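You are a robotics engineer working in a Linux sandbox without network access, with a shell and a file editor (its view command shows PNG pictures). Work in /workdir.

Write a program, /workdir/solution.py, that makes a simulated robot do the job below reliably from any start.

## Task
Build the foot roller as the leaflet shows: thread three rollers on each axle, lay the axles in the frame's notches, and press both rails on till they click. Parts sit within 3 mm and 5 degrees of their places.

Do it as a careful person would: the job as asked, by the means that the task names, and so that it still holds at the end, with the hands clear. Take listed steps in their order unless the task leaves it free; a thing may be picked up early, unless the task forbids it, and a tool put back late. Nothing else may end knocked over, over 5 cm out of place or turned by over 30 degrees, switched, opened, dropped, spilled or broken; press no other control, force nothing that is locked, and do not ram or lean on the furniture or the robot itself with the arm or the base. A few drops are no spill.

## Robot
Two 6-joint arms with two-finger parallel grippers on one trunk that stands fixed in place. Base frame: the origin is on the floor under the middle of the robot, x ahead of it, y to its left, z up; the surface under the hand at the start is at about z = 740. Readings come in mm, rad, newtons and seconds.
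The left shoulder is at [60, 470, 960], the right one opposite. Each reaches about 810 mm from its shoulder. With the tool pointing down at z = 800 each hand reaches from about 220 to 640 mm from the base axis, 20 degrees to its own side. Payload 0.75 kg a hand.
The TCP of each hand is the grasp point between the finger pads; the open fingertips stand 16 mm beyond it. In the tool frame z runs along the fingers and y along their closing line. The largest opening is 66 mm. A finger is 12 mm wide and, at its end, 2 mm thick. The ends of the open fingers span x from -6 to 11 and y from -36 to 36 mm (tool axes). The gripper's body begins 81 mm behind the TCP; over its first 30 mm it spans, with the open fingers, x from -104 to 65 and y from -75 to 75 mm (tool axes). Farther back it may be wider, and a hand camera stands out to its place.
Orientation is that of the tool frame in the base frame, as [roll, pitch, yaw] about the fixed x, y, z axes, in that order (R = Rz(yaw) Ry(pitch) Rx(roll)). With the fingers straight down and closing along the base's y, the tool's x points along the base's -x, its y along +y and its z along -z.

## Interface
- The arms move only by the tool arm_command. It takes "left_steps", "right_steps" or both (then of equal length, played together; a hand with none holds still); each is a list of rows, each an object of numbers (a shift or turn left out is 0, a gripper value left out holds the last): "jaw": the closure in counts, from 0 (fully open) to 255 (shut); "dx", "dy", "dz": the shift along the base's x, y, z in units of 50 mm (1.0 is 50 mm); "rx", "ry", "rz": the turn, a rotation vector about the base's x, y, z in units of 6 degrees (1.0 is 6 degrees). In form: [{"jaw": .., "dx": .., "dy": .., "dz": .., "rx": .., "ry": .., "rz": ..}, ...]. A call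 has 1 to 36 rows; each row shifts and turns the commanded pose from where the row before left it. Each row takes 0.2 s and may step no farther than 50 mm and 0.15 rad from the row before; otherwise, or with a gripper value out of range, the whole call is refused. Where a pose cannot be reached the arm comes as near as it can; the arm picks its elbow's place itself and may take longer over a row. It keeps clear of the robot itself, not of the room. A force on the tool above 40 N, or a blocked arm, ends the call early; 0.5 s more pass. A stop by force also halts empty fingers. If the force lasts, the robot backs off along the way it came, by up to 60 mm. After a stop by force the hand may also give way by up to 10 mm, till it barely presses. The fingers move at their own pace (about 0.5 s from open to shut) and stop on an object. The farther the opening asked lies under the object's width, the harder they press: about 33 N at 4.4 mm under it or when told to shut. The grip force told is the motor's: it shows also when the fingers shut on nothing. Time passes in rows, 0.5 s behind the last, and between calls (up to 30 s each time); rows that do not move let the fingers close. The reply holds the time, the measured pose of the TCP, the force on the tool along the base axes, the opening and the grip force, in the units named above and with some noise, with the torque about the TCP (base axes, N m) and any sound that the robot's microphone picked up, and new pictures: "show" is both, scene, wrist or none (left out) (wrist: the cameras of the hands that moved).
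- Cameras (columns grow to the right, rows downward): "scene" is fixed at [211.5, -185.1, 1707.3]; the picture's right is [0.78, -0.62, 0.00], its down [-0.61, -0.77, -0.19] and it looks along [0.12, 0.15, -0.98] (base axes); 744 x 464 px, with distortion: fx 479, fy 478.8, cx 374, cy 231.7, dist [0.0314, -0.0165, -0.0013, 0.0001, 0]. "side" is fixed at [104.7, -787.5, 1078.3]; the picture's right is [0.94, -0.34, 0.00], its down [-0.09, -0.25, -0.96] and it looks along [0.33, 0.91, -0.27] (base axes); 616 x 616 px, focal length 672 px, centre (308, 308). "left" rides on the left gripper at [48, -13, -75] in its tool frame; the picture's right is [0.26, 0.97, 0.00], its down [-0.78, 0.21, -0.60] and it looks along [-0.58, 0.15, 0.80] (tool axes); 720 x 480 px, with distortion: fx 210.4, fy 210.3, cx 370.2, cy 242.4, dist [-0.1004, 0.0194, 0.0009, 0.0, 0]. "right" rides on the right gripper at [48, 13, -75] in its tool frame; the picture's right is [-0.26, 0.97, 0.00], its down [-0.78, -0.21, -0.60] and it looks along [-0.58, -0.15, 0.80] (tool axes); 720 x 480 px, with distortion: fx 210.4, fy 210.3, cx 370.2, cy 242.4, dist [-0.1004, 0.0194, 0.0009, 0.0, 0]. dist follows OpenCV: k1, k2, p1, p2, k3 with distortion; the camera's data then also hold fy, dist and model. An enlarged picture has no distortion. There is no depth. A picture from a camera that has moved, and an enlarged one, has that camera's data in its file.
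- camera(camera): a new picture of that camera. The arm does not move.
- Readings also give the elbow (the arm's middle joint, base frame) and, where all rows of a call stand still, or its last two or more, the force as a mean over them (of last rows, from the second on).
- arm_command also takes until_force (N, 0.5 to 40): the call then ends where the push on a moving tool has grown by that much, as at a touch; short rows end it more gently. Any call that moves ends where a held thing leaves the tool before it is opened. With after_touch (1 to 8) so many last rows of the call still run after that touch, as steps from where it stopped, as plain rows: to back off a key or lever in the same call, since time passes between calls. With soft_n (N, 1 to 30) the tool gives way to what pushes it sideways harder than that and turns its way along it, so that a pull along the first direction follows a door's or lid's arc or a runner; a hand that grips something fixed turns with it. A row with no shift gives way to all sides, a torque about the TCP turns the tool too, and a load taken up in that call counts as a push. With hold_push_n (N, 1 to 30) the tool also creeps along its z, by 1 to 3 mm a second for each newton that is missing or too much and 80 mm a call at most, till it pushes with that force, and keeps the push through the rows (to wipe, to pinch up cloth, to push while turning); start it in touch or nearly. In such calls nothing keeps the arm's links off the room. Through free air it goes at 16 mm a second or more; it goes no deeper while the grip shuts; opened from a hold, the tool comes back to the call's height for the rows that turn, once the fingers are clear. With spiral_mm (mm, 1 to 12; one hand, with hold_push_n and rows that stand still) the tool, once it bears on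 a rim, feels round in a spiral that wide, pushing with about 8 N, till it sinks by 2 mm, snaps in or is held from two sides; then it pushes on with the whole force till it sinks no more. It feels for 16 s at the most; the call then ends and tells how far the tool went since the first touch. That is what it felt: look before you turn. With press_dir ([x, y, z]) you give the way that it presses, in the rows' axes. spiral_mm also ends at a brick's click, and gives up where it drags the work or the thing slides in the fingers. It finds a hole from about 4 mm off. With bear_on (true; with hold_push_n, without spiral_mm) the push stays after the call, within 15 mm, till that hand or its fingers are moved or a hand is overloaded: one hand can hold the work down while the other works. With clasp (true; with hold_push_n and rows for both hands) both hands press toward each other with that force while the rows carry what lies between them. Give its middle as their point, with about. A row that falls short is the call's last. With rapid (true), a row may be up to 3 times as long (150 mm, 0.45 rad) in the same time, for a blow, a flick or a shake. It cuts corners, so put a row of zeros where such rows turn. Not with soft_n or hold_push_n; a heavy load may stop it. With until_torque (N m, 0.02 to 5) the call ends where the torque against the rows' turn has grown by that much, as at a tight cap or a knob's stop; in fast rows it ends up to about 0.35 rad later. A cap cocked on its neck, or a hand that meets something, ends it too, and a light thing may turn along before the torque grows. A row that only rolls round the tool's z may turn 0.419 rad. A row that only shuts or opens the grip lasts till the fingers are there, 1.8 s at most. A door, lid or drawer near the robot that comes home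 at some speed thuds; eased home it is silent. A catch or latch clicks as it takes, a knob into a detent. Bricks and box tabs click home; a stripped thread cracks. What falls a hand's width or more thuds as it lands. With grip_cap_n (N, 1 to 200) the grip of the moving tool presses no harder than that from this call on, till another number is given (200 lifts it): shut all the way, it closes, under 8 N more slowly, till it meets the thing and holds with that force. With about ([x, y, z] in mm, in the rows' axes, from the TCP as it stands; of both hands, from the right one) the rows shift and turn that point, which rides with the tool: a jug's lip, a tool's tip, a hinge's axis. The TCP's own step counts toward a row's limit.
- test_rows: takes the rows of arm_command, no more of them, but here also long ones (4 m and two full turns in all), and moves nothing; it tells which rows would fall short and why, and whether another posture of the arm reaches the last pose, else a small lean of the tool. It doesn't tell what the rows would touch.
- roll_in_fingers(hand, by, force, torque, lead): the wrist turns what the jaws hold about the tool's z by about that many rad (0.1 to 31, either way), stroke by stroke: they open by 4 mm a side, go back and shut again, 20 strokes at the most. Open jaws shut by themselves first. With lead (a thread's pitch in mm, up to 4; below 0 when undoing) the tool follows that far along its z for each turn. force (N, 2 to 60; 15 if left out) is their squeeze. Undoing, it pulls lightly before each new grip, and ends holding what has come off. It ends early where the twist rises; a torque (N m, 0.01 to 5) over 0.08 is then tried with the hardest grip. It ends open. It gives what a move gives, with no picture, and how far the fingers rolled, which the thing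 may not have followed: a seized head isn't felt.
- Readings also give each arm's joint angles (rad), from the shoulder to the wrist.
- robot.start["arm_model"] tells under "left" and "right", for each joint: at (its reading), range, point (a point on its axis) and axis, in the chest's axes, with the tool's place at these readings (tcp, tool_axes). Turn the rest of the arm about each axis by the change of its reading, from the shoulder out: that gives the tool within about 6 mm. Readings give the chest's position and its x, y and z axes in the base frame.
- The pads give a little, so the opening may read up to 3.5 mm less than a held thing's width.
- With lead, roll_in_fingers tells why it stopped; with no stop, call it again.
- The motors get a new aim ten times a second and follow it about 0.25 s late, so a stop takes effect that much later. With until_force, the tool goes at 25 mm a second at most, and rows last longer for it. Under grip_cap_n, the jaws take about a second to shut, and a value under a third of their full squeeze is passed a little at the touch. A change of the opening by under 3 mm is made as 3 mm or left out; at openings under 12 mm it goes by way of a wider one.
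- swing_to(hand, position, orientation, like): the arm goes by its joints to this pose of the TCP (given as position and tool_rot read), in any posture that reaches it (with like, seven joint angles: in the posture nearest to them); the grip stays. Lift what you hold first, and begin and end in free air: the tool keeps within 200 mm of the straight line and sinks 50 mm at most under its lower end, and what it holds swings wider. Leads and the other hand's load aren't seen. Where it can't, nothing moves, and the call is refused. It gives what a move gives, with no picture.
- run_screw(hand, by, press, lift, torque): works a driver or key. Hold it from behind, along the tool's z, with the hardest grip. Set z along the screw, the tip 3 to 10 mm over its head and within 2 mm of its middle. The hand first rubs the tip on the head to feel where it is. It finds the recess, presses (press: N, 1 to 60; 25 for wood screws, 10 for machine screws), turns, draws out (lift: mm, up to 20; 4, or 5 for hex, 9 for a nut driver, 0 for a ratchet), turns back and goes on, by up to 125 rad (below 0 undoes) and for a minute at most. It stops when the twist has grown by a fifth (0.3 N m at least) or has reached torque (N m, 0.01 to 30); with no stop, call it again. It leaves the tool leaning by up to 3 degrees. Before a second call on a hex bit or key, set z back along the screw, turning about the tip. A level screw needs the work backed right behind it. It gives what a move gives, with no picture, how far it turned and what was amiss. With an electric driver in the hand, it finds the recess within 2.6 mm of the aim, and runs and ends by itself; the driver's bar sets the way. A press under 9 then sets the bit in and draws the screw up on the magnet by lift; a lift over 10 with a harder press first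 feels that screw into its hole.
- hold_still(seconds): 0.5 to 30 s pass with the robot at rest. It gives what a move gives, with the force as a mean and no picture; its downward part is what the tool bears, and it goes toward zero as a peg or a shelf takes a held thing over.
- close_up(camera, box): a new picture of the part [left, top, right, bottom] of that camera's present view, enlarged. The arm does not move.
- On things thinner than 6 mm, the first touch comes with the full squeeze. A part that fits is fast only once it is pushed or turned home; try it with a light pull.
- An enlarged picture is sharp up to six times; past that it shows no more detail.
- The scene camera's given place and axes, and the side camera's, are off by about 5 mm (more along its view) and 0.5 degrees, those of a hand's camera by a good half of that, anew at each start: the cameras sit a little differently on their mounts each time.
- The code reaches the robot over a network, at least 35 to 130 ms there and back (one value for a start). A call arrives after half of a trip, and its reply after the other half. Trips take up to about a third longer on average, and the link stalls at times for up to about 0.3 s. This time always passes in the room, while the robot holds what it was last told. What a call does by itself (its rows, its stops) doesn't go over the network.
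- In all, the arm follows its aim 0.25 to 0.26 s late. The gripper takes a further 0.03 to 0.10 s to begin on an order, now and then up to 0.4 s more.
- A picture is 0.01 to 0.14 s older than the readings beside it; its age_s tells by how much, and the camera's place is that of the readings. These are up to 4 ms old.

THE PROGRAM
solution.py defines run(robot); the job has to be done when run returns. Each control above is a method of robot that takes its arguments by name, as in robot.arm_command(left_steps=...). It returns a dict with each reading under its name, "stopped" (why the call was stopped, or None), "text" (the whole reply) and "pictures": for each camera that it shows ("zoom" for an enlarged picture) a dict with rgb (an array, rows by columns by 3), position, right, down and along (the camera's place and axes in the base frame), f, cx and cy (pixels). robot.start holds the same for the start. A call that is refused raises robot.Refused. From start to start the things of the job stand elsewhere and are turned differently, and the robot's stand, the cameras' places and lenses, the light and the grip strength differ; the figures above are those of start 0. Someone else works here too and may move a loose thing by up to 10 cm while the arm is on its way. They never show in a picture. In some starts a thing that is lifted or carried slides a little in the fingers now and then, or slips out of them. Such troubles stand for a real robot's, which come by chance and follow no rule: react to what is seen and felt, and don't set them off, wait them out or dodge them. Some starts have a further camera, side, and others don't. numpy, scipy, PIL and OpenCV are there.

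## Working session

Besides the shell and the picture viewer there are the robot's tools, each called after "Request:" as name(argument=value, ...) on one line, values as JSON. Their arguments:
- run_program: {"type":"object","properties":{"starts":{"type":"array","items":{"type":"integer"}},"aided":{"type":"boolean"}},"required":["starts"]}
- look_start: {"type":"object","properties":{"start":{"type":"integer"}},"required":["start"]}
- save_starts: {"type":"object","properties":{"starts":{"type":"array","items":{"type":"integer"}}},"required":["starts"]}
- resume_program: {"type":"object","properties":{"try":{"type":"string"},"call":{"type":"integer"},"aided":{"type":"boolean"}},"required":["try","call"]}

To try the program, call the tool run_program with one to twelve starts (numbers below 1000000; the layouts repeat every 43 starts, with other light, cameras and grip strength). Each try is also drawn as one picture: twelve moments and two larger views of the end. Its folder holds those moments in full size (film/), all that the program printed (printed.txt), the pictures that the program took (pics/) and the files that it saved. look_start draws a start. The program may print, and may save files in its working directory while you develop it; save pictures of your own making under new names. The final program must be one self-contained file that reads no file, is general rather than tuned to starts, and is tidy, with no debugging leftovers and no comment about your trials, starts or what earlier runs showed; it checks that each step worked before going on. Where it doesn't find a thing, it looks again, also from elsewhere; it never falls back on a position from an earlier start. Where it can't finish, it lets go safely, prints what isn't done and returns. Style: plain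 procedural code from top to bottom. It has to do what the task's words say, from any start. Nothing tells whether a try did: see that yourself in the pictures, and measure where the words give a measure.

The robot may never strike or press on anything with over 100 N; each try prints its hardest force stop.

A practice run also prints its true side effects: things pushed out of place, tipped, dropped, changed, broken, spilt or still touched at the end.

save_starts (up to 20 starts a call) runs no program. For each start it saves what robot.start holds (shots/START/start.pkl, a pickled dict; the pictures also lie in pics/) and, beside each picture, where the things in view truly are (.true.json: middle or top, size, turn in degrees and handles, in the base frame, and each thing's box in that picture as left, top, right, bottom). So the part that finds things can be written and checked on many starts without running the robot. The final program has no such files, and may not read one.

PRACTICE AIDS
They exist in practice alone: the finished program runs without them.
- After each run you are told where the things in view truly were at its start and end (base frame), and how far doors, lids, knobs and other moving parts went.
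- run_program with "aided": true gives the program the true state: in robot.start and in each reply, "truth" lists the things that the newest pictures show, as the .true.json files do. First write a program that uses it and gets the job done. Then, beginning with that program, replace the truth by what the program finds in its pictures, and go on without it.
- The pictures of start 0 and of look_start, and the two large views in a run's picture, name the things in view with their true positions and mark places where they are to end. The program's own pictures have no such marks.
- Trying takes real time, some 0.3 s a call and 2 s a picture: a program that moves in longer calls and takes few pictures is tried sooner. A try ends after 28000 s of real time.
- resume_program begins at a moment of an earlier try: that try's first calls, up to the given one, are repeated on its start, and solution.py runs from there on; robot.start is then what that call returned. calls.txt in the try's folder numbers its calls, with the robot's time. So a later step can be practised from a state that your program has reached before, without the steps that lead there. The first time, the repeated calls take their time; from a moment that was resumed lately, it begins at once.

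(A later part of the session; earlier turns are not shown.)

```bash
cd /workdir && ls -la . src dev && wc -l src/* dev/* && cat build.py && cat src/a_base.py src/b_arm.py
```

```text
.:
total 92
drwxr-xr-x  8 agent agent  4096 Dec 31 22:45 .
drwxr-xr-x 22 root  root   4096 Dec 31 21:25 ..
-rw-r--r--  1 agent agent   416 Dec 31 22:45 build.py
drwxr-xr-x  2 agent agent  4096 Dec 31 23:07 dev
-rw-r--r--  1 agent agent   654 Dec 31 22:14 mont.py
drwxr-xr-x  2 agent agent  4096 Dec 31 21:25 pics
drwxr-xr-x 17 agent agent  4096 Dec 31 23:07 runs
drwxr-xr-x 48 agent agent  4096 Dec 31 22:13 shots
-rw-r--r--  1 agent agent 47623 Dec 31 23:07 solution.py
drwxr-xr-x  2 agent agent  4096 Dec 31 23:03 src
drwxr-xr-x  3 agent agent  4096 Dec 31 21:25 start0
-rw-r--r--  1 agent agent  1282 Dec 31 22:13 tab.py

dev:
total 112
drwxr-xr-x 2 agent agent 4096 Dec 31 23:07 .
drwxr-xr-x 8 agent agent 4096 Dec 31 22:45 ..
-rw-r--r-- 1 agent agent  600 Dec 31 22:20 an1.py
-rw-r--r-- 1 agent agent 1177 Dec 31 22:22 an2.py
-rw-r--r-- 1 agent agent  743 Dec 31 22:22 an3.py
-rw-r--r-- 1 agent agent 2522 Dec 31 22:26 an4.py
-rw-r--r-- 1 agent agent 1781 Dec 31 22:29 an5.py
-rw-r--r-- 1 agent agent 2390 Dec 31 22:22 base0.py
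-rw-r--r-- 1 agent agent 3895 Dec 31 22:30 calfinger.py
-rw-r--r-- 1 agent agent 5059 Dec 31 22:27 calshape.py
-rw-r--r-- 1 agent agent 3706 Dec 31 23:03 hooks.py
-rw-r--r-- 1 agent agent 1244 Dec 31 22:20 kin.py
-rw-r--r-- 1 agent agent  794 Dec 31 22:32 leaf.py
-rw-r--r-- 1 agent agent 1240 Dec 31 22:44 lib.py
-rw-r--r-- 1 agent agent 1414 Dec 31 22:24 ortho.py
-rw-r--r-- 1 agent agent  927 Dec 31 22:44 t1.py
-rw-r--r-- 1 agent agent  853 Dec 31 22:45 t2.py
-rw-r--r-- 1 agent agent  752 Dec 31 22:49 t3.py
-rw-r--r-- 1 agent agent  283 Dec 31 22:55 t4.py
-rw-r--r-- 1 agent agent 8794 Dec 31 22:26 vis0.py
-rw-r--r-- 1 agent agent 1031 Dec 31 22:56 x1.py
-rw-r--r-- 1 agent agent  672 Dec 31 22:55 x2.py
-rw-r--r-- 1 agent agent 2676 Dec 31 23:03 x3.py
-rw-r--r-- 1 agent agent 4372 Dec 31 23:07 x4.py

src:
total 60
drwxr-xr-x 2 agent agent 4096 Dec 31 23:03 .
drwxr-xr-x 8 agent agent 4096 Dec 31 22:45 ..
-rw-r--r-- 1 agent agent 5332 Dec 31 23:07 a_base.py
-rw-r--r-- 1 agent agent 7498 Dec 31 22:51 b_arm.py
-rw-r--r-- 1 agent agent 8801 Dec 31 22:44 c_see.py
-rw-r--r-- 1 agent agent 3773 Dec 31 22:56 d_move.py
-rw-r--r-- 1 agent agent 1801 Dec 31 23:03 e_look.py
-rw-r--r-- 1 agent agent 4335 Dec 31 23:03 f_plan.py
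-rw-r--r-- 1 agent agent 5329 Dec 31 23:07 g_act.py
  136 src/a_base.py
  172 src/b_arm.py
  153 src/c_see.py
   88 src/d_move.py
   34 src/e_look.py
  102 src/f_plan.py
  128 src/g_act.py
   12 dev/an1.py
   21 dev/an2.py
   14 dev/an3.py
   44 dev/an4.py
   33 dev/an5.py
   48 dev/base0.py
   50 dev/calfinger.py
   72 dev/calshape.py
   54 dev/hooks.py
   28 dev/kin.py
   14 dev/leaf.py
   20 dev/lib.py
   24 dev/ortho.py
   14 dev/t1.py
   16 dev/t2.py
   14 dev/t3.py
    7 dev/t4.py
  132 dev/vis0.py
   14 dev/x1.py
   12 dev/x2.py
   42 dev/x3.py
   62 dev/x4.py
 1560 total
import sys,glob
src=''.join(open(f).read() for f in sorted(glob.glob('/workdir/src/[a-y]_*.py')))
if len(sys.argv)>1:
    src+=open('/workdir/dev/hooks.py').read()+''.join(open(f).read() for f in sys.argv[1:])
else:
    src=''.join(l for l in src.splitlines(True) if not l.rstrip().endswith('# DEV'))
compile(src,'solution.py','exec');open('/workdir/solution.py','w').write(src);print(len(src.splitlines()),'lines')
"""Builds the foot roller with two arms.

Lengths are in mm and turns in degrees, except joint angles (rad). A pose is a 4 x 4 matrix.
One Kalman filter holds the errors of the arms and cameras and the poses of all parts. Each
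picture updates it by laying the outlines of the modelled parts on the picture's edges.
"""
import itertools

import cv2
import numpy as np
from scipy.spatial import ConvexHull

HANDS = ('left', 'right')
TABLE = 740.0
W = {}


class Trouble(Exception):
    """A step did not come out as planned."""


# ---------------------------------------------------------------- poses

def pose(p=(0, 0, 0), turn=(0, 0, 0)):
    T = np.eye(4)
    T[:3, :3] = cv2.Rodrigues(np.radians(np.array(turn, float)))[0]
    T[:3, 3] = p
    return T


def rx(angle):
    return pose(turn=(angle, 0, 0))


def ry(angle):
    return pose(turn=(0, angle, 0))


def rz(angle):
    return pose(turn=(0, 0, angle))


def twist(T):
    R = T[:3, :3]
    axis = np.array([R[2, 1] - R[1, 2], R[0, 2] - R[2, 0], R[1, 0] - R[0, 1]]) / 2
    sine = np.linalg.norm(axis) + 1e-12
    return np.r_[T[:3, 3], axis / sine * np.degrees(np.arctan2(sine, (np.trace(R) - 1) / 2))]


def inv(T):
    return np.linalg.inv(T)


def apply(T, points):
    return np.asarray(points) @ T[:3, :3].T + T[:3, 3]


def raised(T, height):
    return pose((0, 0, height)) @ T


def heading(T):
    return np.degrees(np.arctan2(T[1, 0], T[0, 0]))


def wrapped(angle, period=360):
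    return (angle + period / 2) % period - period / 2


DOWN = ry(180)


# ---------------------------------------------------------------- shapes

def features(rgb):
    """Two colour ratios and the brightness, as logarithms: steps in them do not depend on the light."""
    g = np.log(np.asarray(rgb, np.float32) + 12)
    return np.stack([g[..., 0] - g[..., 1], g[..., 2] - g[..., 1], 0.25 * g.mean(-1)], -1)


COLOURS = {'mat': (150, 170, 155), 'wood': (150, 120, 85), 'brown': (105, 72, 52), 'teal': (35, 115, 125),
           'orange': (215, 105, 48), 'black': (52, 53, 56), 'steel': (135, 136, 140), 'unknown': (0, 0, 0)}
KINDS = list(COLOURS)
TINTS = features(list(COLOURS.values()))
UNKNOWN = KINDS.index('unknown')


def solid(corners, colour, rough=0.3):
    """A convex body; rough is how far its true outline may stray from the modelled one."""
    hull = ConvexHull(np.array(corners, float))
    corners, planes = hull.points, hull.equations
    edges = [(np.delete(face, k), i, j) for i, face in enumerate(hull.simplices)
             for k, j in enumerate(hull.neighbors[i]) if j > i and planes[i, :3] @ planes[j, :3] < 0.99999]
    middle = corners.mean(0)
    return dict(kind=KINDS.index(colour), rough=rough, planes=np.unique(planes.round(6), axis=0),
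                ends=np.array([corners[ends] for ends, _, _ in edges]),
                faces=np.array([planes[[i, j]] for _, i, j in edges]),
                middle=middle, radius=np.linalg.norm(corners - middle, axis=1).max())


def box(xs, ys, zs, colour, rough=0.3):
    return solid(list(itertools.product(xs, ys, zs)), colour, rough)


def turned(profile, colour, rough=0.3, sides=24):
    """A body of revolution about x, from the (x, radius) pairs of one half."""
    angles = np.arange(sides) * 2 * np.pi / sides
    return solid([(s * x, r * np.cos(a), r * np.sin(a)) for x, r in profile for s in (1, -1) for a in angles],
                 colour, rough)


BOTH = (1, -1)
ROLLER_LENGTH, ROLLER_WIDTH, ROLLER_HEIGHT = 46.0, 40.0, 28.0
ROLLERS = {'ribbed': [turned([(23, 19.6)], 'wood', 0.8)],
           'knobbly': [turned([(23, 15.1), (20, 19)], 'teal', 0.8)],
           'smooth': [turned([(23, 16.8), (21, 18.7), (11, 19.9), (2, 20.4)], 'orange', 0.4)]}
AXLE = [turned([(80, 2.3), (77.5, 4)], 'steel', sides=16)]
RAIL = [box((-100, 100), (-8, 8), (0, 10), 'brown'),
        solid([(s * x, t * y, z) for x, y, z in ((99.5, 7.5, 10), (99.5, 7.5, 12), (98, 6, 14))
               for s in BOTH for t in BOTH], 'black')]
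FRAME = ([solid([(x, s * y, z) for x in (-100, 100) for y, z in ((71, 3), (87, 3), (87, 44), (75, 44), (71, 40))],
                'brown') for s in BOTH]
         + [box((s * 74, s * 98), (-71, 71), (3, 12), 'brown', 0.6) for s in BOTH])
RACK = ([box((-120, 124), (-100, 100), (0, 8), 'wood', 0.6), box((114, 124), (-100, 100), (8, 21), 'wood', 0.6)]
        + [solid([(x, y + s * a, z) for x in (-120, 114) for a, z in ((6, 8), (18.5, 8), (18.5, 17.5))], 'wood', 0.8)
           for y in (-70, 0, 70) for s in BOTH])
STAND = ([box((-50, 50), (-56, 56), (0, 6), 'wood', 0.8)]
         + [box((s * 36, s * 50), (-56, 56), (6, 20), 'wood', 0.8) for s in BOTH])
FINGER_TIP = [(-0.8, 0, 15.8), (9.1, 0, 15.8), (-0.8, 1.8, 15.8), (9.1, 1.8, 15.8),
              (-18.3, 4.7, -34), (19.4, 4.7, -34), (-18.3, 22.3, -34), (19.4, 22.3, -34)]
FINGER_ROOT = [(x, y, z) for x, z in ((-17, -27), (17, -27), (29, -45), (29, -56), (-31, -52), (-20, -80), (20, -80))
               for y in (4.5, 28 if z < -30 else 21)]
FINGERS = {s: [solid(np.array(FINGER_TIP) * (1, s, 1), 'black', 0.2), solid(np.array(FINGER_ROOT) * (1, s, 1), 'unknown')]
           for s in BOTH}
PALM = [box((-20, 20), (-76, 76), (-75, -102), 'unknown'), box((-34, 65), (-34, 34), (-81, -112), 'unknown'),
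        box((-110, -20), (-35, 35), (-88, -140), 'unknown'), box((-35, 35), (-35, 35), (-102, -230), 'unknown')]


# ---------------------------------------------------------------- arm model

JOINTS = [0, 1, 3, 4, 5, 6]
TOOL = ry(-90) @ DOWN
ARM_ERRORS = np.r_[0.02, 0.02, 0.02, 0.05, 0.05, 0.05, 0.004, 0.008, 0.02, 0.02, 4, 4, 4]


def read_arm_model(start, hand):
    model = start['arm_model'][hand]
    points = np.array(model['point'])[JOINTS]
    upper = points[2] - points[1]
    return dict(shoulder=points[1] + start['chest position'], sense=np.sign(model['axis'][0][2]),
                upper=np.linalg.norm(upper), fore=np.linalg.norm(points[4] - points[2]),
                wrist=np.linalg.norm(model['tcp'] - points[4]), limits=np.array(model['range'])[JOINTS],
                crank=np.arctan2(np.hypot(*upper[:2]), upper[2]) - model['at'][1])


def linkage(hand, q):
    """The tool's pose and the joints' axes and places, for an arm without errors."""
    s, elbow = hand['sense'], hand['upper'] * np.array([np.sin(hand['crank']), 0, np.cos(hand['crank'])])
    links = ((hand['shoulder'], (0, 0, s), 0), ((0, 0, 0), (0, 1, 0), 0), (elbow, (0, 1, 0), -90),
             ((0, 0, 0), (s, 0, 0), 0), ((hand['fore'], 0, 0), (0, 1, 0), 0), ((0, 0, 0), (s, 0, 0), 0))
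    T, axes, places = np.eye(4), [], []
    for (shift, axis, zero), angle in zip(links, np.degrees(q)):
        T = T @ pose(shift, np.multiply(axis, angle + zero))
        axes.append(T[:3, :3] @ axis)
        places.append(T[:3, 3])
    return T @ pose((hand['wrist'], 0, 0)) @ TOOL, np.array(axes), np.array(places)


def inverse_linkage(hand, T):
    """Joint angles for a tool pose, elbow up and wrist bent down; out of reach, the elbow is straight."""
    a, b, s = hand['upper'], hand['fore'], hand['sense']
    x, y, z = T[:3, 3] - hand['wrist'] * T[:3, 2] - hand['shoulder']
    swing, span = np.arctan2(y, x), np.clip(np.linalg.norm((x, y, z)), 50, a + b - 1e-6)
    upper = np.arctan2(np.hypot(x, y), z) - np.arccos((a * a + span * span - b * b) / (2 * a * span))
    fore = upper + np.arccos((span * span - a * a - b * b) / (2 * a * b))
    M = (rz(np.degrees(swing)) @ ry(np.degrees(fore) - 90))[:3, :3].T @ T[:3, :3] @ TOOL[:3, :3].T
    return np.array([s * swing, upper - hand['crank'], fore - upper + hand['crank'], s * np.arctan2(M[1, 0], -M[2, 0]),
                     np.arccos(np.clip(M[0, 0], -1, 1)), s * np.arctan2(M[0, 1], M[0, 2])])


def weight_torques(hand, q):
    """What gravity puts on each joint (N m), from rough link masses."""
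    T, axes, places = linkage(hand, q)
    masses = ((0.8, (places[1] + places[2]) / 2, 2), (1.0, (places[2] + places[4]) / 2, 3),
              (0.9, 0.55 * places[4] + 0.45 * T[:3, 3], 6), (hand['load'], T[:3, 3], 6))
    torques = np.zeros(6)
    for mass, centre, joints in masses:
        lever = centre - places
        torques[:joints] += 0.0098 * mass * (lever[:, 0] * axes[:, 1] - lever[:, 1] * axes[:, 0])[:joints]
    return torques


def joint_errors(hand, q):
    """How far the true joint angles lie from the read ones: a zero error each, and flex under the weight."""
    errors = W['x'][hand['errors']]
    return errors[:6] + np.r_[0, errors[6:10], 0] * weight_torques(hand, q)


def joints_for(hand, T):
    """The joint readings at which the tool truly has this pose."""
    drift = W['x'][hand['at']]
    q = inverse_linkage(hand, pose(-W['x'][hand['errors']][10:]) @ T @ inv(pose(drift[:3], drift[3:])))
    return q - joint_errors(hand, q - W['x'][hand['errors']][:6])


# ---------------------------------------------------------------- the filter

def add_unknowns(spread):
    n = len(W['x'])
    W['x'] = np.pad(W['x'], (0, len(spread)))
    W['P'] = np.pad(W['P'], (0, len(spread)))
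    W['P'][n:, n:] = np.diag(np.square(spread))
    return slice(n, n + len(spread))


def add_body(name, shape, T, spread, on=None, **more):
    """A body has a pose T on another body or in the room, and six unknowns that correct it."""
    body = dict(name=name, shape=shape, T=T, on=on, at=add_unknowns(spread), **more)
    W['bodies'].append(body)
    return body


def put(body, T, spread, on=None):
    """Forgets what was known of a body's pose and sets it anew."""
    at = body['at']
    body.update(T=T, on=on)
    W['x'][at] = 0
    W['P'][at, :] = W['P'][:, at] = 0
    W['P'][at, at] = np.diag(np.square(spread))


def loosen(body, spread):
    W['P'][body['at'], body['at']] += np.diag(np.square(spread))


def place(body):
    """A body's estimated pose in the room."""
    error = W['x'][body['at']]
    T = body['T'] @ pose(error[:3], error[3:])
    return T if body['on'] is None else place(body['on']) @ T


def between(a, b):
    """The pose of b in the axes of a."""
    return inv(place(a)) @ place(b)


def sensitivity(body):
    """How the unknowns move a body: its shift at the room's origin, and its turn in rad."""
    S = np.zeros((6, len(W['x']))) if body['on'] is None else sensitivity(body['on'])
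    T = place(body)
    spin = np.radians(T[:3, :3])
    S[:, body['at']] = np.block([[T[:3, :3], np.cross(T[:3, 3], spin.T).T], [np.zeros((3, 3)), spin]])
    if 'errors' in body:
        joints = np.vstack([np.cross(body['places'], body['axes']).T, body['axes'].T])
        S[:, body['errors']] = np.hstack([joints, (joints * weight_torques(body, body['q']))[:, 1:5], np.eye(6)[:, :3]])
    return S


def set_arms():
    """Poses the arms and fingers by their last readings and the errors known so far."""
    for hand in W['hands']:
        shift = W['x'][hand['errors']][10:]
        T, hand['axes'], places = linkage(hand, hand['q'] + joint_errors(hand, hand['q']))
        hand['T'], hand['places'] = pose(shift) @ T, places + shift
        for side, finger in zip(BOTH, hand['fingers']):
            finger['T'] = pose((0, side * hand['gap'] / 2, 0))


def camera_pose(picture):
    T = np.eye(4)
    u, _, v = np.linalg.svd(np.transpose([picture['right'], picture['down'], picture['along']]))
    T[:3, :3], T[:3, 3] = u @ v, picture['position']
    return T


def read_pose(reply, name):
    roll, pitch, yaw = np.degrees(reply[name + '_tool_rot'])
    return pose(reply[name + '_position']) @ rz(yaw) @ ry(pitch) @ rx(roll)


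def read_joints(reply, hand):
    """The tool's pose is read more finely than the joints, so their angles are reckoned back from it."""
    coarse = np.array(reply[hand['name'] + '_joint angles'])[JOINTS]
    fine = inverse_linkage(hand, read_pose(reply, hand['name']))
    return fine if np.abs(fine - coarse).max() < 0.03 else coarse


DRIFT = np.array([0.7, 0.7, 0.7, 0.15, 0.15, 0.15])


def set_up(robot):
    start = robot.start
    W.clear()
    W.update(robot=robot, x=np.zeros(0), P=np.zeros((0, 0)), bodies=[], hands=[])
    for name in HANDS:
        hand = add_body(name, PALM, np.eye(4), DRIFT, slack=np.zeros(6), load=0.0, held=None,
                        gap=start[name + '_finger_gap'], errors=add_unknowns(ARM_ERRORS), **read_arm_model(start, name))
        hand['q'] = hand['aim'] = read_joints(start, hand)
        picture = start['pictures'][name]
        hand['camera'] = add_body(name, [], inv(read_pose(start, name)) @ camera_pose(picture),
                                  (3, 3, 3, 0.3, 0.3, 0.3), hand, lens=picture)
        hand['fingers'] = [add_body('finger', FINGERS[side], np.eye(4), (0.1, 0.2, 0.1, 0.1, 0.1, 0.1), hand)
                           for side in BOTH]
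        W['hands'].append(hand)
    picture = start['pictures']['scene']
    W['scene'] = add_body('scene', [], camera_pose(picture), (5, 5, 10, 0.5, 0.5, 0.5), lens=picture)
    set_arms()
```

```bash
cd /workdir && cat src/c_see.py src/d_move.py src/e_look.py
```

```text
# ---------------------------------------------------------------- fitting outlines to pictures

def project(picture, points):
    """Pixels of points given in the camera's axes."""
    depth = np.maximum(points[..., 2], 1e-3)
    x, y = points[..., 0] / depth, points[..., 1] / depth
    if picture.get('dist') is not None:
        k1, k2, p1, p2, k3 = picture['dist']
        r = x * x + y * y
        s = 1 + k1 * r + k2 * r ** 2 + k3 * r ** 3
        x, y = x * s + 2 * p1 * x * y + p2 * (r + 2 * x * x), y * s + p1 * (r + 2 * y * y) + 2 * p2 * x * y
    return np.stack([x * picture['f'] + picture['cx'], y * picture.get('fy', picture['f']) + picture['cy']], -1) - 0.5


def in_picture(picture, points):
    pixels, size = project(picture, points), np.array(picture['rgb'].shape[1::-1])
    return ((points[..., 2] > 10) & (np.hypot(points[..., 0], points[..., 1]) < 2.2 * points[..., 2])
            & (pixels > 4).all(-1) & (pixels < size - 5).all(-1))


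def arm_links(hand):
    """Boxes round the upper arm and the forearm."""
    ends = hand['places'][[1, 2, 4]]
    return [solid([end + 42 * np.array(corner) for end in ends[i:i + 2] for corner in itertools.product(BOTH, repeat=3)],
                  'unknown') for i in (0, 1)]


def scenery(camera):
    """Everything that can stand in a camera's view, as (pose, shape)."""
    own = camera['on']
    return ([(place(body), body['shape']) for body in W['bodies'] if body is not own and not body.get('lost')]
            + [(np.eye(4), arm_links(hand)) for hand in W['hands'] if hand is not own])


def first_hits(eye, points, shapes):
    """For the ray to each point: at what part of the way it first meets a body, and that body's kind."""
    rays = points - eye
    units = rays / np.linalg.norm(rays, axis=1)[:, None]
    nearest, kinds = np.full(len(points), np.inf), np.zeros(len(points), int)
    for T, shape in shapes:
        origin, local = T[:3, :3].T @ (eye - T[:3, 3]), units @ T[:3, :3]
        for part in shape:
            middle = part['middle'] - origin
            i = np.nonzero(middle @ middle - (local @ middle) ** 2 < part['radius'] ** 2)[0]
            if len(i):
                slope = rays[i] @ T[:3, :3] @ part['planes'][:, :3].T
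                t = -(part['planes'] @ np.r_[origin, 1]) / np.where(np.abs(slope) < 1e-9, 1e-9, slope)
                enter, leave = np.where(slope < 0, t, 0).max(1), np.where(slope >= 0, t, np.inf).min(1)
                hit = (enter < leave) & (enter < nearest[i])
                nearest[i[hit]], kinds[i[hit]] = enter[hit], part['kind']
    return nearest, kinds


def silhouette(part, eye, spacing):
    """Points round a convex part as seen from the eye, spacing rad apart, with their outward normals."""
    facing = part['faces'] @ np.r_[eye, 1] > 0
    a, b = part['ends'][facing[:, 0] != facing[:, 1]].transpose(1, 0, 2)
    normals = np.cross(a - eye, b - eye)
    areas = np.linalg.norm(normals, axis=1)
    normals *= (np.sign(normals @ (eye - part['middle'])) / (areas + 1e-9))[:, None]
    marks = np.r_[0, np.cumsum(np.arctan2(areas, ((a - eye) * (b - eye)).sum(1)))]
    stops = np.arange(spacing / 2, marks[-1], spacing)
    i = np.searchsorted(marks, stops) - 1
    return a[i] + (b[i] - a[i]) * ((stops - marks[i]) / np.diff(marks)[i])[:, None], normals[i]


def outlines(picture, camera, bodies):
    """The visible outline points of the bodies: pixel, normal, expected colour step and how the unknowns move it."""
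    C = place(camera)
    eye, to_camera, found = C[:3, 3], inv(C), []
    for number, body in enumerate(bodies):
        T = place(body)
        for part in body['shape']:
            if part['kind'] != UNKNOWN:
                points, normals = silhouette(part, apply(inv(T), eye), 6 / picture['f'])
                labels = np.tile([number, part['kind'], part['rough']], (len(points), 1))
                found.append(np.hstack([apply(T, points), normals @ T[:3, :3].T, labels]))
    found = np.vstack(found)
    found = found[in_picture(picture, apply(to_camera, found[:, :3]))]
    points, normals, kind = found[:, :3], found[:, 3:6], found[:, 7].astype(int)
    distance = np.linalg.norm(points - eye, axis=1)
    aside = normals * (2.5 * distance / picture['f'])[:, None]
    hits, kinds = first_hits(eye, np.vstack([points - 0.2 * aside, points + aside]), scenery(camera))
    (inner, outer), (own, behind) = np.split(hits, 2), np.split(kinds, 2)
    shown = (inner > 1 - 6 / distance) & (outer > 1 - 3 / distance) & (own == kind) & (behind != kind) & (behind != UNKNOWN)
    points, normals, owner = points[shown], normals[shown], found[shown, 6].astype(int)
    local = apply(to_camera, points)
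    pixels = project(picture, local)
    slopes = np.stack([100 * (project(picture, local + 0.01 * to_camera[:3, k]) - pixels) for k in range(3)], -1)
    across = np.einsum('nij,nj->ni', slopes, np.cross(normals, points - eye))[:, ::-1] * (1, -1)
    across *= np.sign(np.einsum('ni,nij,nj->n', across, slopes, normals))[:, None] / np.linalg.norm(across, axis=1)[:, None]
    pull = np.einsum('ni,nij->nj', across, slopes)
    moves = np.array([sensitivity(body) for body in bodies]) - sensitivity(camera)
    return dict(owner=owner, pixels=pixels, across=across, step=(TINTS[kind] - TINTS[behind])[shown],
                jacobian=np.einsum('ni,nij->nj', np.hstack([pull, np.cross(points, pull)]), moves[owner]),
                blur=np.hypot(0.7, found[shown, 8] * np.linalg.norm(pull, axis=1)))


def edges_across(picture, outline, reach):
    """Along each outline point's normal: where colour steps of the expected kind lie, and how clear they are."""
    if 'features' not in picture:
        picture['features'] = cv2.GaussianBlur(features(picture['rgb']), (0, 0), 0.7)
    across, step = outline['across'], outline['step']
    offsets = np.arange(-reach - 3, reach + 4)
    grid = (outline['pixels'][:, None, None] + offsets[:, None, None] * across[:, None, None]
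            + np.array([-2, 0, 2])[:, None] * (across[:, ::-1] * (1, -1))[:, None, None])
    grid = grid.astype(np.float32).reshape(len(across), -1, 2)
    line = cv2.remap(picture['features'], grid[..., 0], grid[..., 1], cv2.INTER_LINEAR, borderMode=cv2.BORDER_REPLICATE)
    line = line.reshape(len(across), len(offsets), 3, 3).mean(2)
    change = (line[:, :-4] + line[:, 1:-3] - line[:, 3:-1] - line[:, 4:]) / 2
    size = np.linalg.norm(step, axis=1)[:, None]
    along = (change * step[:, None]).sum(2) / size
    likeness = np.clip((along / (np.linalg.norm(change, axis=2) + 1e-6) - 0.5) / 0.35, 0, 1)
    strength = np.minimum(along / size * likeness / 0.6, 1)[:, 1:-1]
    before, here, after = along[:, :-2], along[:, 1:-1], along[:, 2:]
    exact = offsets[3:-3] + np.clip(0.5 * (before - after) / np.minimum(before - 2 * here + after, -1e-6), -0.5, 0.5)
    bias = 0.3 * np.tanh(step[:, 2:] / 0.1)
    return exact - bias, np.where((here > before) & (here >= after) & (strength > 0.3), strength, 0)


def fit(picture, camera, bodies, start=None):
    """Draws the outlines onto the edges, from far to near. Changes W['x']; returns the new covariance
    and, for each body, how many of its outline points show and how many of them lie on an edge."""
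    prior, root = W['x'].copy(), np.linalg.cholesky(W['P'])
    z = np.zeros(len(prior)) if start is None else start.copy()
    for wide, narrow in ((1, 0.4), (0.4, 0.12), (0.12, 0.02), (0.02, 0)):
        W['x'] = prior + root @ z
        set_arms()
        outline = outlines(picture, camera, bodies)
        if len(outline['owner']) < 5:
            W['x'] = prior
            set_arms()
            return W['P'], np.zeros(len(bodies)), np.zeros(len(bodies))
        J = outline['jacobian'] @ root
        doubt = np.minimum(np.linalg.norm(J, axis=1), 25)
        offsets, clear = edges_across(picture, outline, int(3 * np.hypot(outline['blur'], wide * doubt).max()) + 1)
        step = np.zeros(len(z))
        for share in np.linspace(wide, narrow, 8):
            width = np.hypot(outline['blur'], share * doubt)
            miss = offsets - (J @ step)[:, None]
            odds = clear * np.exp(-0.5 * (miss / width[:, None]) ** 2)
            weight = 1 / (odds.sum(1) + 0.15) / (6 * width ** 2)
            normal = (J.T * weight * odds.sum(1)) @ J + np.eye(len(z))
            step += np.linalg.solve(normal, J.T @ (weight * (odds * miss).sum(1)) - z - step)
        z += step
    W['x'] = prior + root @ z
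    set_arms()
    matched = (clear * np.exp(-0.5 * (miss / (1.5 * width[:, None])) ** 2)).max(1) > 0.3
    W['last'] = (outline, matched, offsets[np.arange(len(miss)), odds.argmax(1)] - J @ step, z)  # DEV
    return (root @ np.linalg.solve(normal, root.T), np.bincount(outline['owner'], minlength=len(bodies)),
            np.bincount(outline['owner'], matched, len(bodies)))


# ---------------------------------------------------------------- moving

FRICTION = np.array([2.2, 11, 5.5, 2, 3, 2]) * 1e-3
SAG = np.array([0, 2.5, 5, 10, 10, 0]) * 1e-3


def take_readings(reply):
    for hand in W['hands']:
        q = read_joints(reply, hand)
        change = np.abs(q - hand['q']).max()
        keep = np.exp(-change / 0.5) * (0.9 if change > 0.001 else 1)
        at = hand['at']
        W['x'][at] *= keep
        W['P'][at, :] *= keep
        W['P'][:, at] *= keep
        loosen(hand, DRIFT * np.sqrt(1 - keep ** 2))
        hand.update(q=q, gap=reply[hand['name'] + '_finger_gap'], force=np.array(reply[hand['name'] + '_ft_force']))
    set_arms()
    return reply


def bearing(hand, point):
    return np.degrees(np.arctan2(*(point - hand['shoulder'])[1::-1]))


def attitude(hand, T):
    """A tool pose as its place, then its turn about the vertical, its sideways lean and its forward lean."""
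    M = (T @ DOWN)[:3, :3]
    turn, lean, pitch = np.degrees([np.arctan2(-M[0, 1], M[1, 1]), np.arcsin(M[2, 1]), np.arctan2(-M[2, 0], M[2, 2])])
    ahead = bearing(hand, T[:3, 3] - hand['wrist'] * T[:3, 2])
    return np.r_[T[:3, 3], ahead + wrapped(turn - ahead), lean, pitch]


def tool_pose(a):
    return pose(a[:3]) @ rz(a[3]) @ rx(a[4]) @ ry(a[5]) @ DOWN


def jaw_count(gap):
    return int(np.clip(round((66.1 - gap) * 255 / 66.1), 0, 255))


def drive(hand, path, still=1, gap=None, **options):
    """Leads the joints through these readings, making up for the joints' sag and friction."""
    rows, before, slack = [], hand['q'], hand['slack']
    lead = hand['aim'] - before - slack + SAG * weight_torques(hand, before)
    T = linkage(hand, hand['aim'])[0]
    for q in path:
        moving = np.abs(q - before) > 0.0006
        slack = np.where(moving, FRICTION * np.sign(q - before), slack)
        before = np.where(moving, q, before)
        aim = before + lead + slack - SAG * weight_torques(hand, q)
        ahead = linkage(hand, aim)[0]
        step = np.r_[(ahead - T)[:3, 3] / 50, twist(ahead @ inv(T))[3:] / 6]
        parts = int(max(np.linalg.norm(step[:3]), np.linalg.norm(step[3:]) / 1.4)) + 1
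        rows += [dict(zip(('dx', 'dy', 'dz', 'rx', 'ry', 'rz'), (step / parts).tolist()))] * parts
        T = ahead
    rows += [{}] * still
    if gap is not None:
        rows[0] = dict(rows[0], jaw=jaw_count(gap))
    hand.update(aim=aim, slack=slack)
    for first in range(0, len(rows), 36):
        reply = take_readings(W['robot'].arm_command(**{hand['name'] + '_steps': rows[first:first + 36]}, **options))
        if reply['stopped']:
            hand.update(aim=hand['q'] - SAG * weight_torques(hand, hand['q']), slack=np.zeros(6))
            break
    return reply


def move(hand, goal, speed=150, **options):
    """Takes the tool to a pose along a straight line, starting and ending gently."""
    a, b = attitude(hand, place(hand)), attitude(hand, goal)
    length = max(np.linalg.norm((b - a)[:3]), 4 * np.linalg.norm((b - a)[3:]))
    count = int(length / (0.2 * speed) + np.sqrt(length) / 4) + 1
    shares = np.arange(1, count + 1) / count
    shares = 0.3 * shares + 0.35 * (1 - np.cos(np.pi * shares))
    return drive(hand, [joints_for(hand, tool_pose(a + share * (b - a))) for share in shares], **options)


def settle(hand, goal, within=0.8, tries=6):
    """Creeps up on a pose. Small turns are left alone: the arm repeats its place better than its attitude."""
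    for _ in range(tries):
        error = twist(inv(place(hand)) @ goal)
        askew = np.linalg.norm(error[3:]) > 0.45 * max(within, 1)
        if np.linalg.norm(error[:3]) <= within and not askew:
            break
        drive(hand, [joints_for(hand, place(hand) @ pose(0.75 * error[:3], error[3:] * (0.7 if askew else 0)))])


# ---------------------------------------------------------------- looking

def snap(camera, focus=None, radius=0):
    """A new picture, enlarged round a point of the room if one is given and in view."""
    name, lens = camera['name'], camera['lens']
    local = apply(inv(place(camera)), focus) if focus is not None else None
    if local is None or not in_picture(lens, local):
        return W['robot'].camera(camera=name)['pictures'][name]
    size = np.array(lens['rgb'].shape[1::-1])
    half = size * np.clip(radius * lens['f'] / np.linalg.norm(local) / size[1], 1 / 12, 0.45)
    centre = np.clip(project(lens, local), half, size - half)
    corners = np.r_[centre - half, centre + half].round().astype(int).tolist()
    return W['robot'].close_up(camera=name, box=corners)['pictures']['zoom']


def look(camera, focus=None, radius=0):
    """Updates the filter from a new picture. Bodies whose outline is not where it should be are left out
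    of the update. Each body keeps a tally of its outline points that showed and that matched."""
    picture = snap(camera, focus, radius)
    bodies = [body for body in W['bodies'] if not body.get('lost') and any(part['kind'] != UNKNOWN for part in body['shape'])]
    prior = W['x'].copy()
    dev_before(picture, camera)  # DEV
    covariance, shown, matched = fit(picture, camera, bodies)
    dev_after(picture, camera, bodies, shown, matched)  # DEV
    for body, tally in zip(bodies, np.c_[shown, matched]):
        body['tally'] = body.get('tally', 0) + tally
    amiss = (shown > 8) & (matched < 0.3 * shown)
    if amiss.any():
        W['x'] = prior
        covariance = fit(picture, camera, [body for body, wrong in zip(bodies, amiss) if not wrong])[0]
    W['P'] = (covariance + covariance.T) / 2
    dev_done(picture, camera)  # DEV
```

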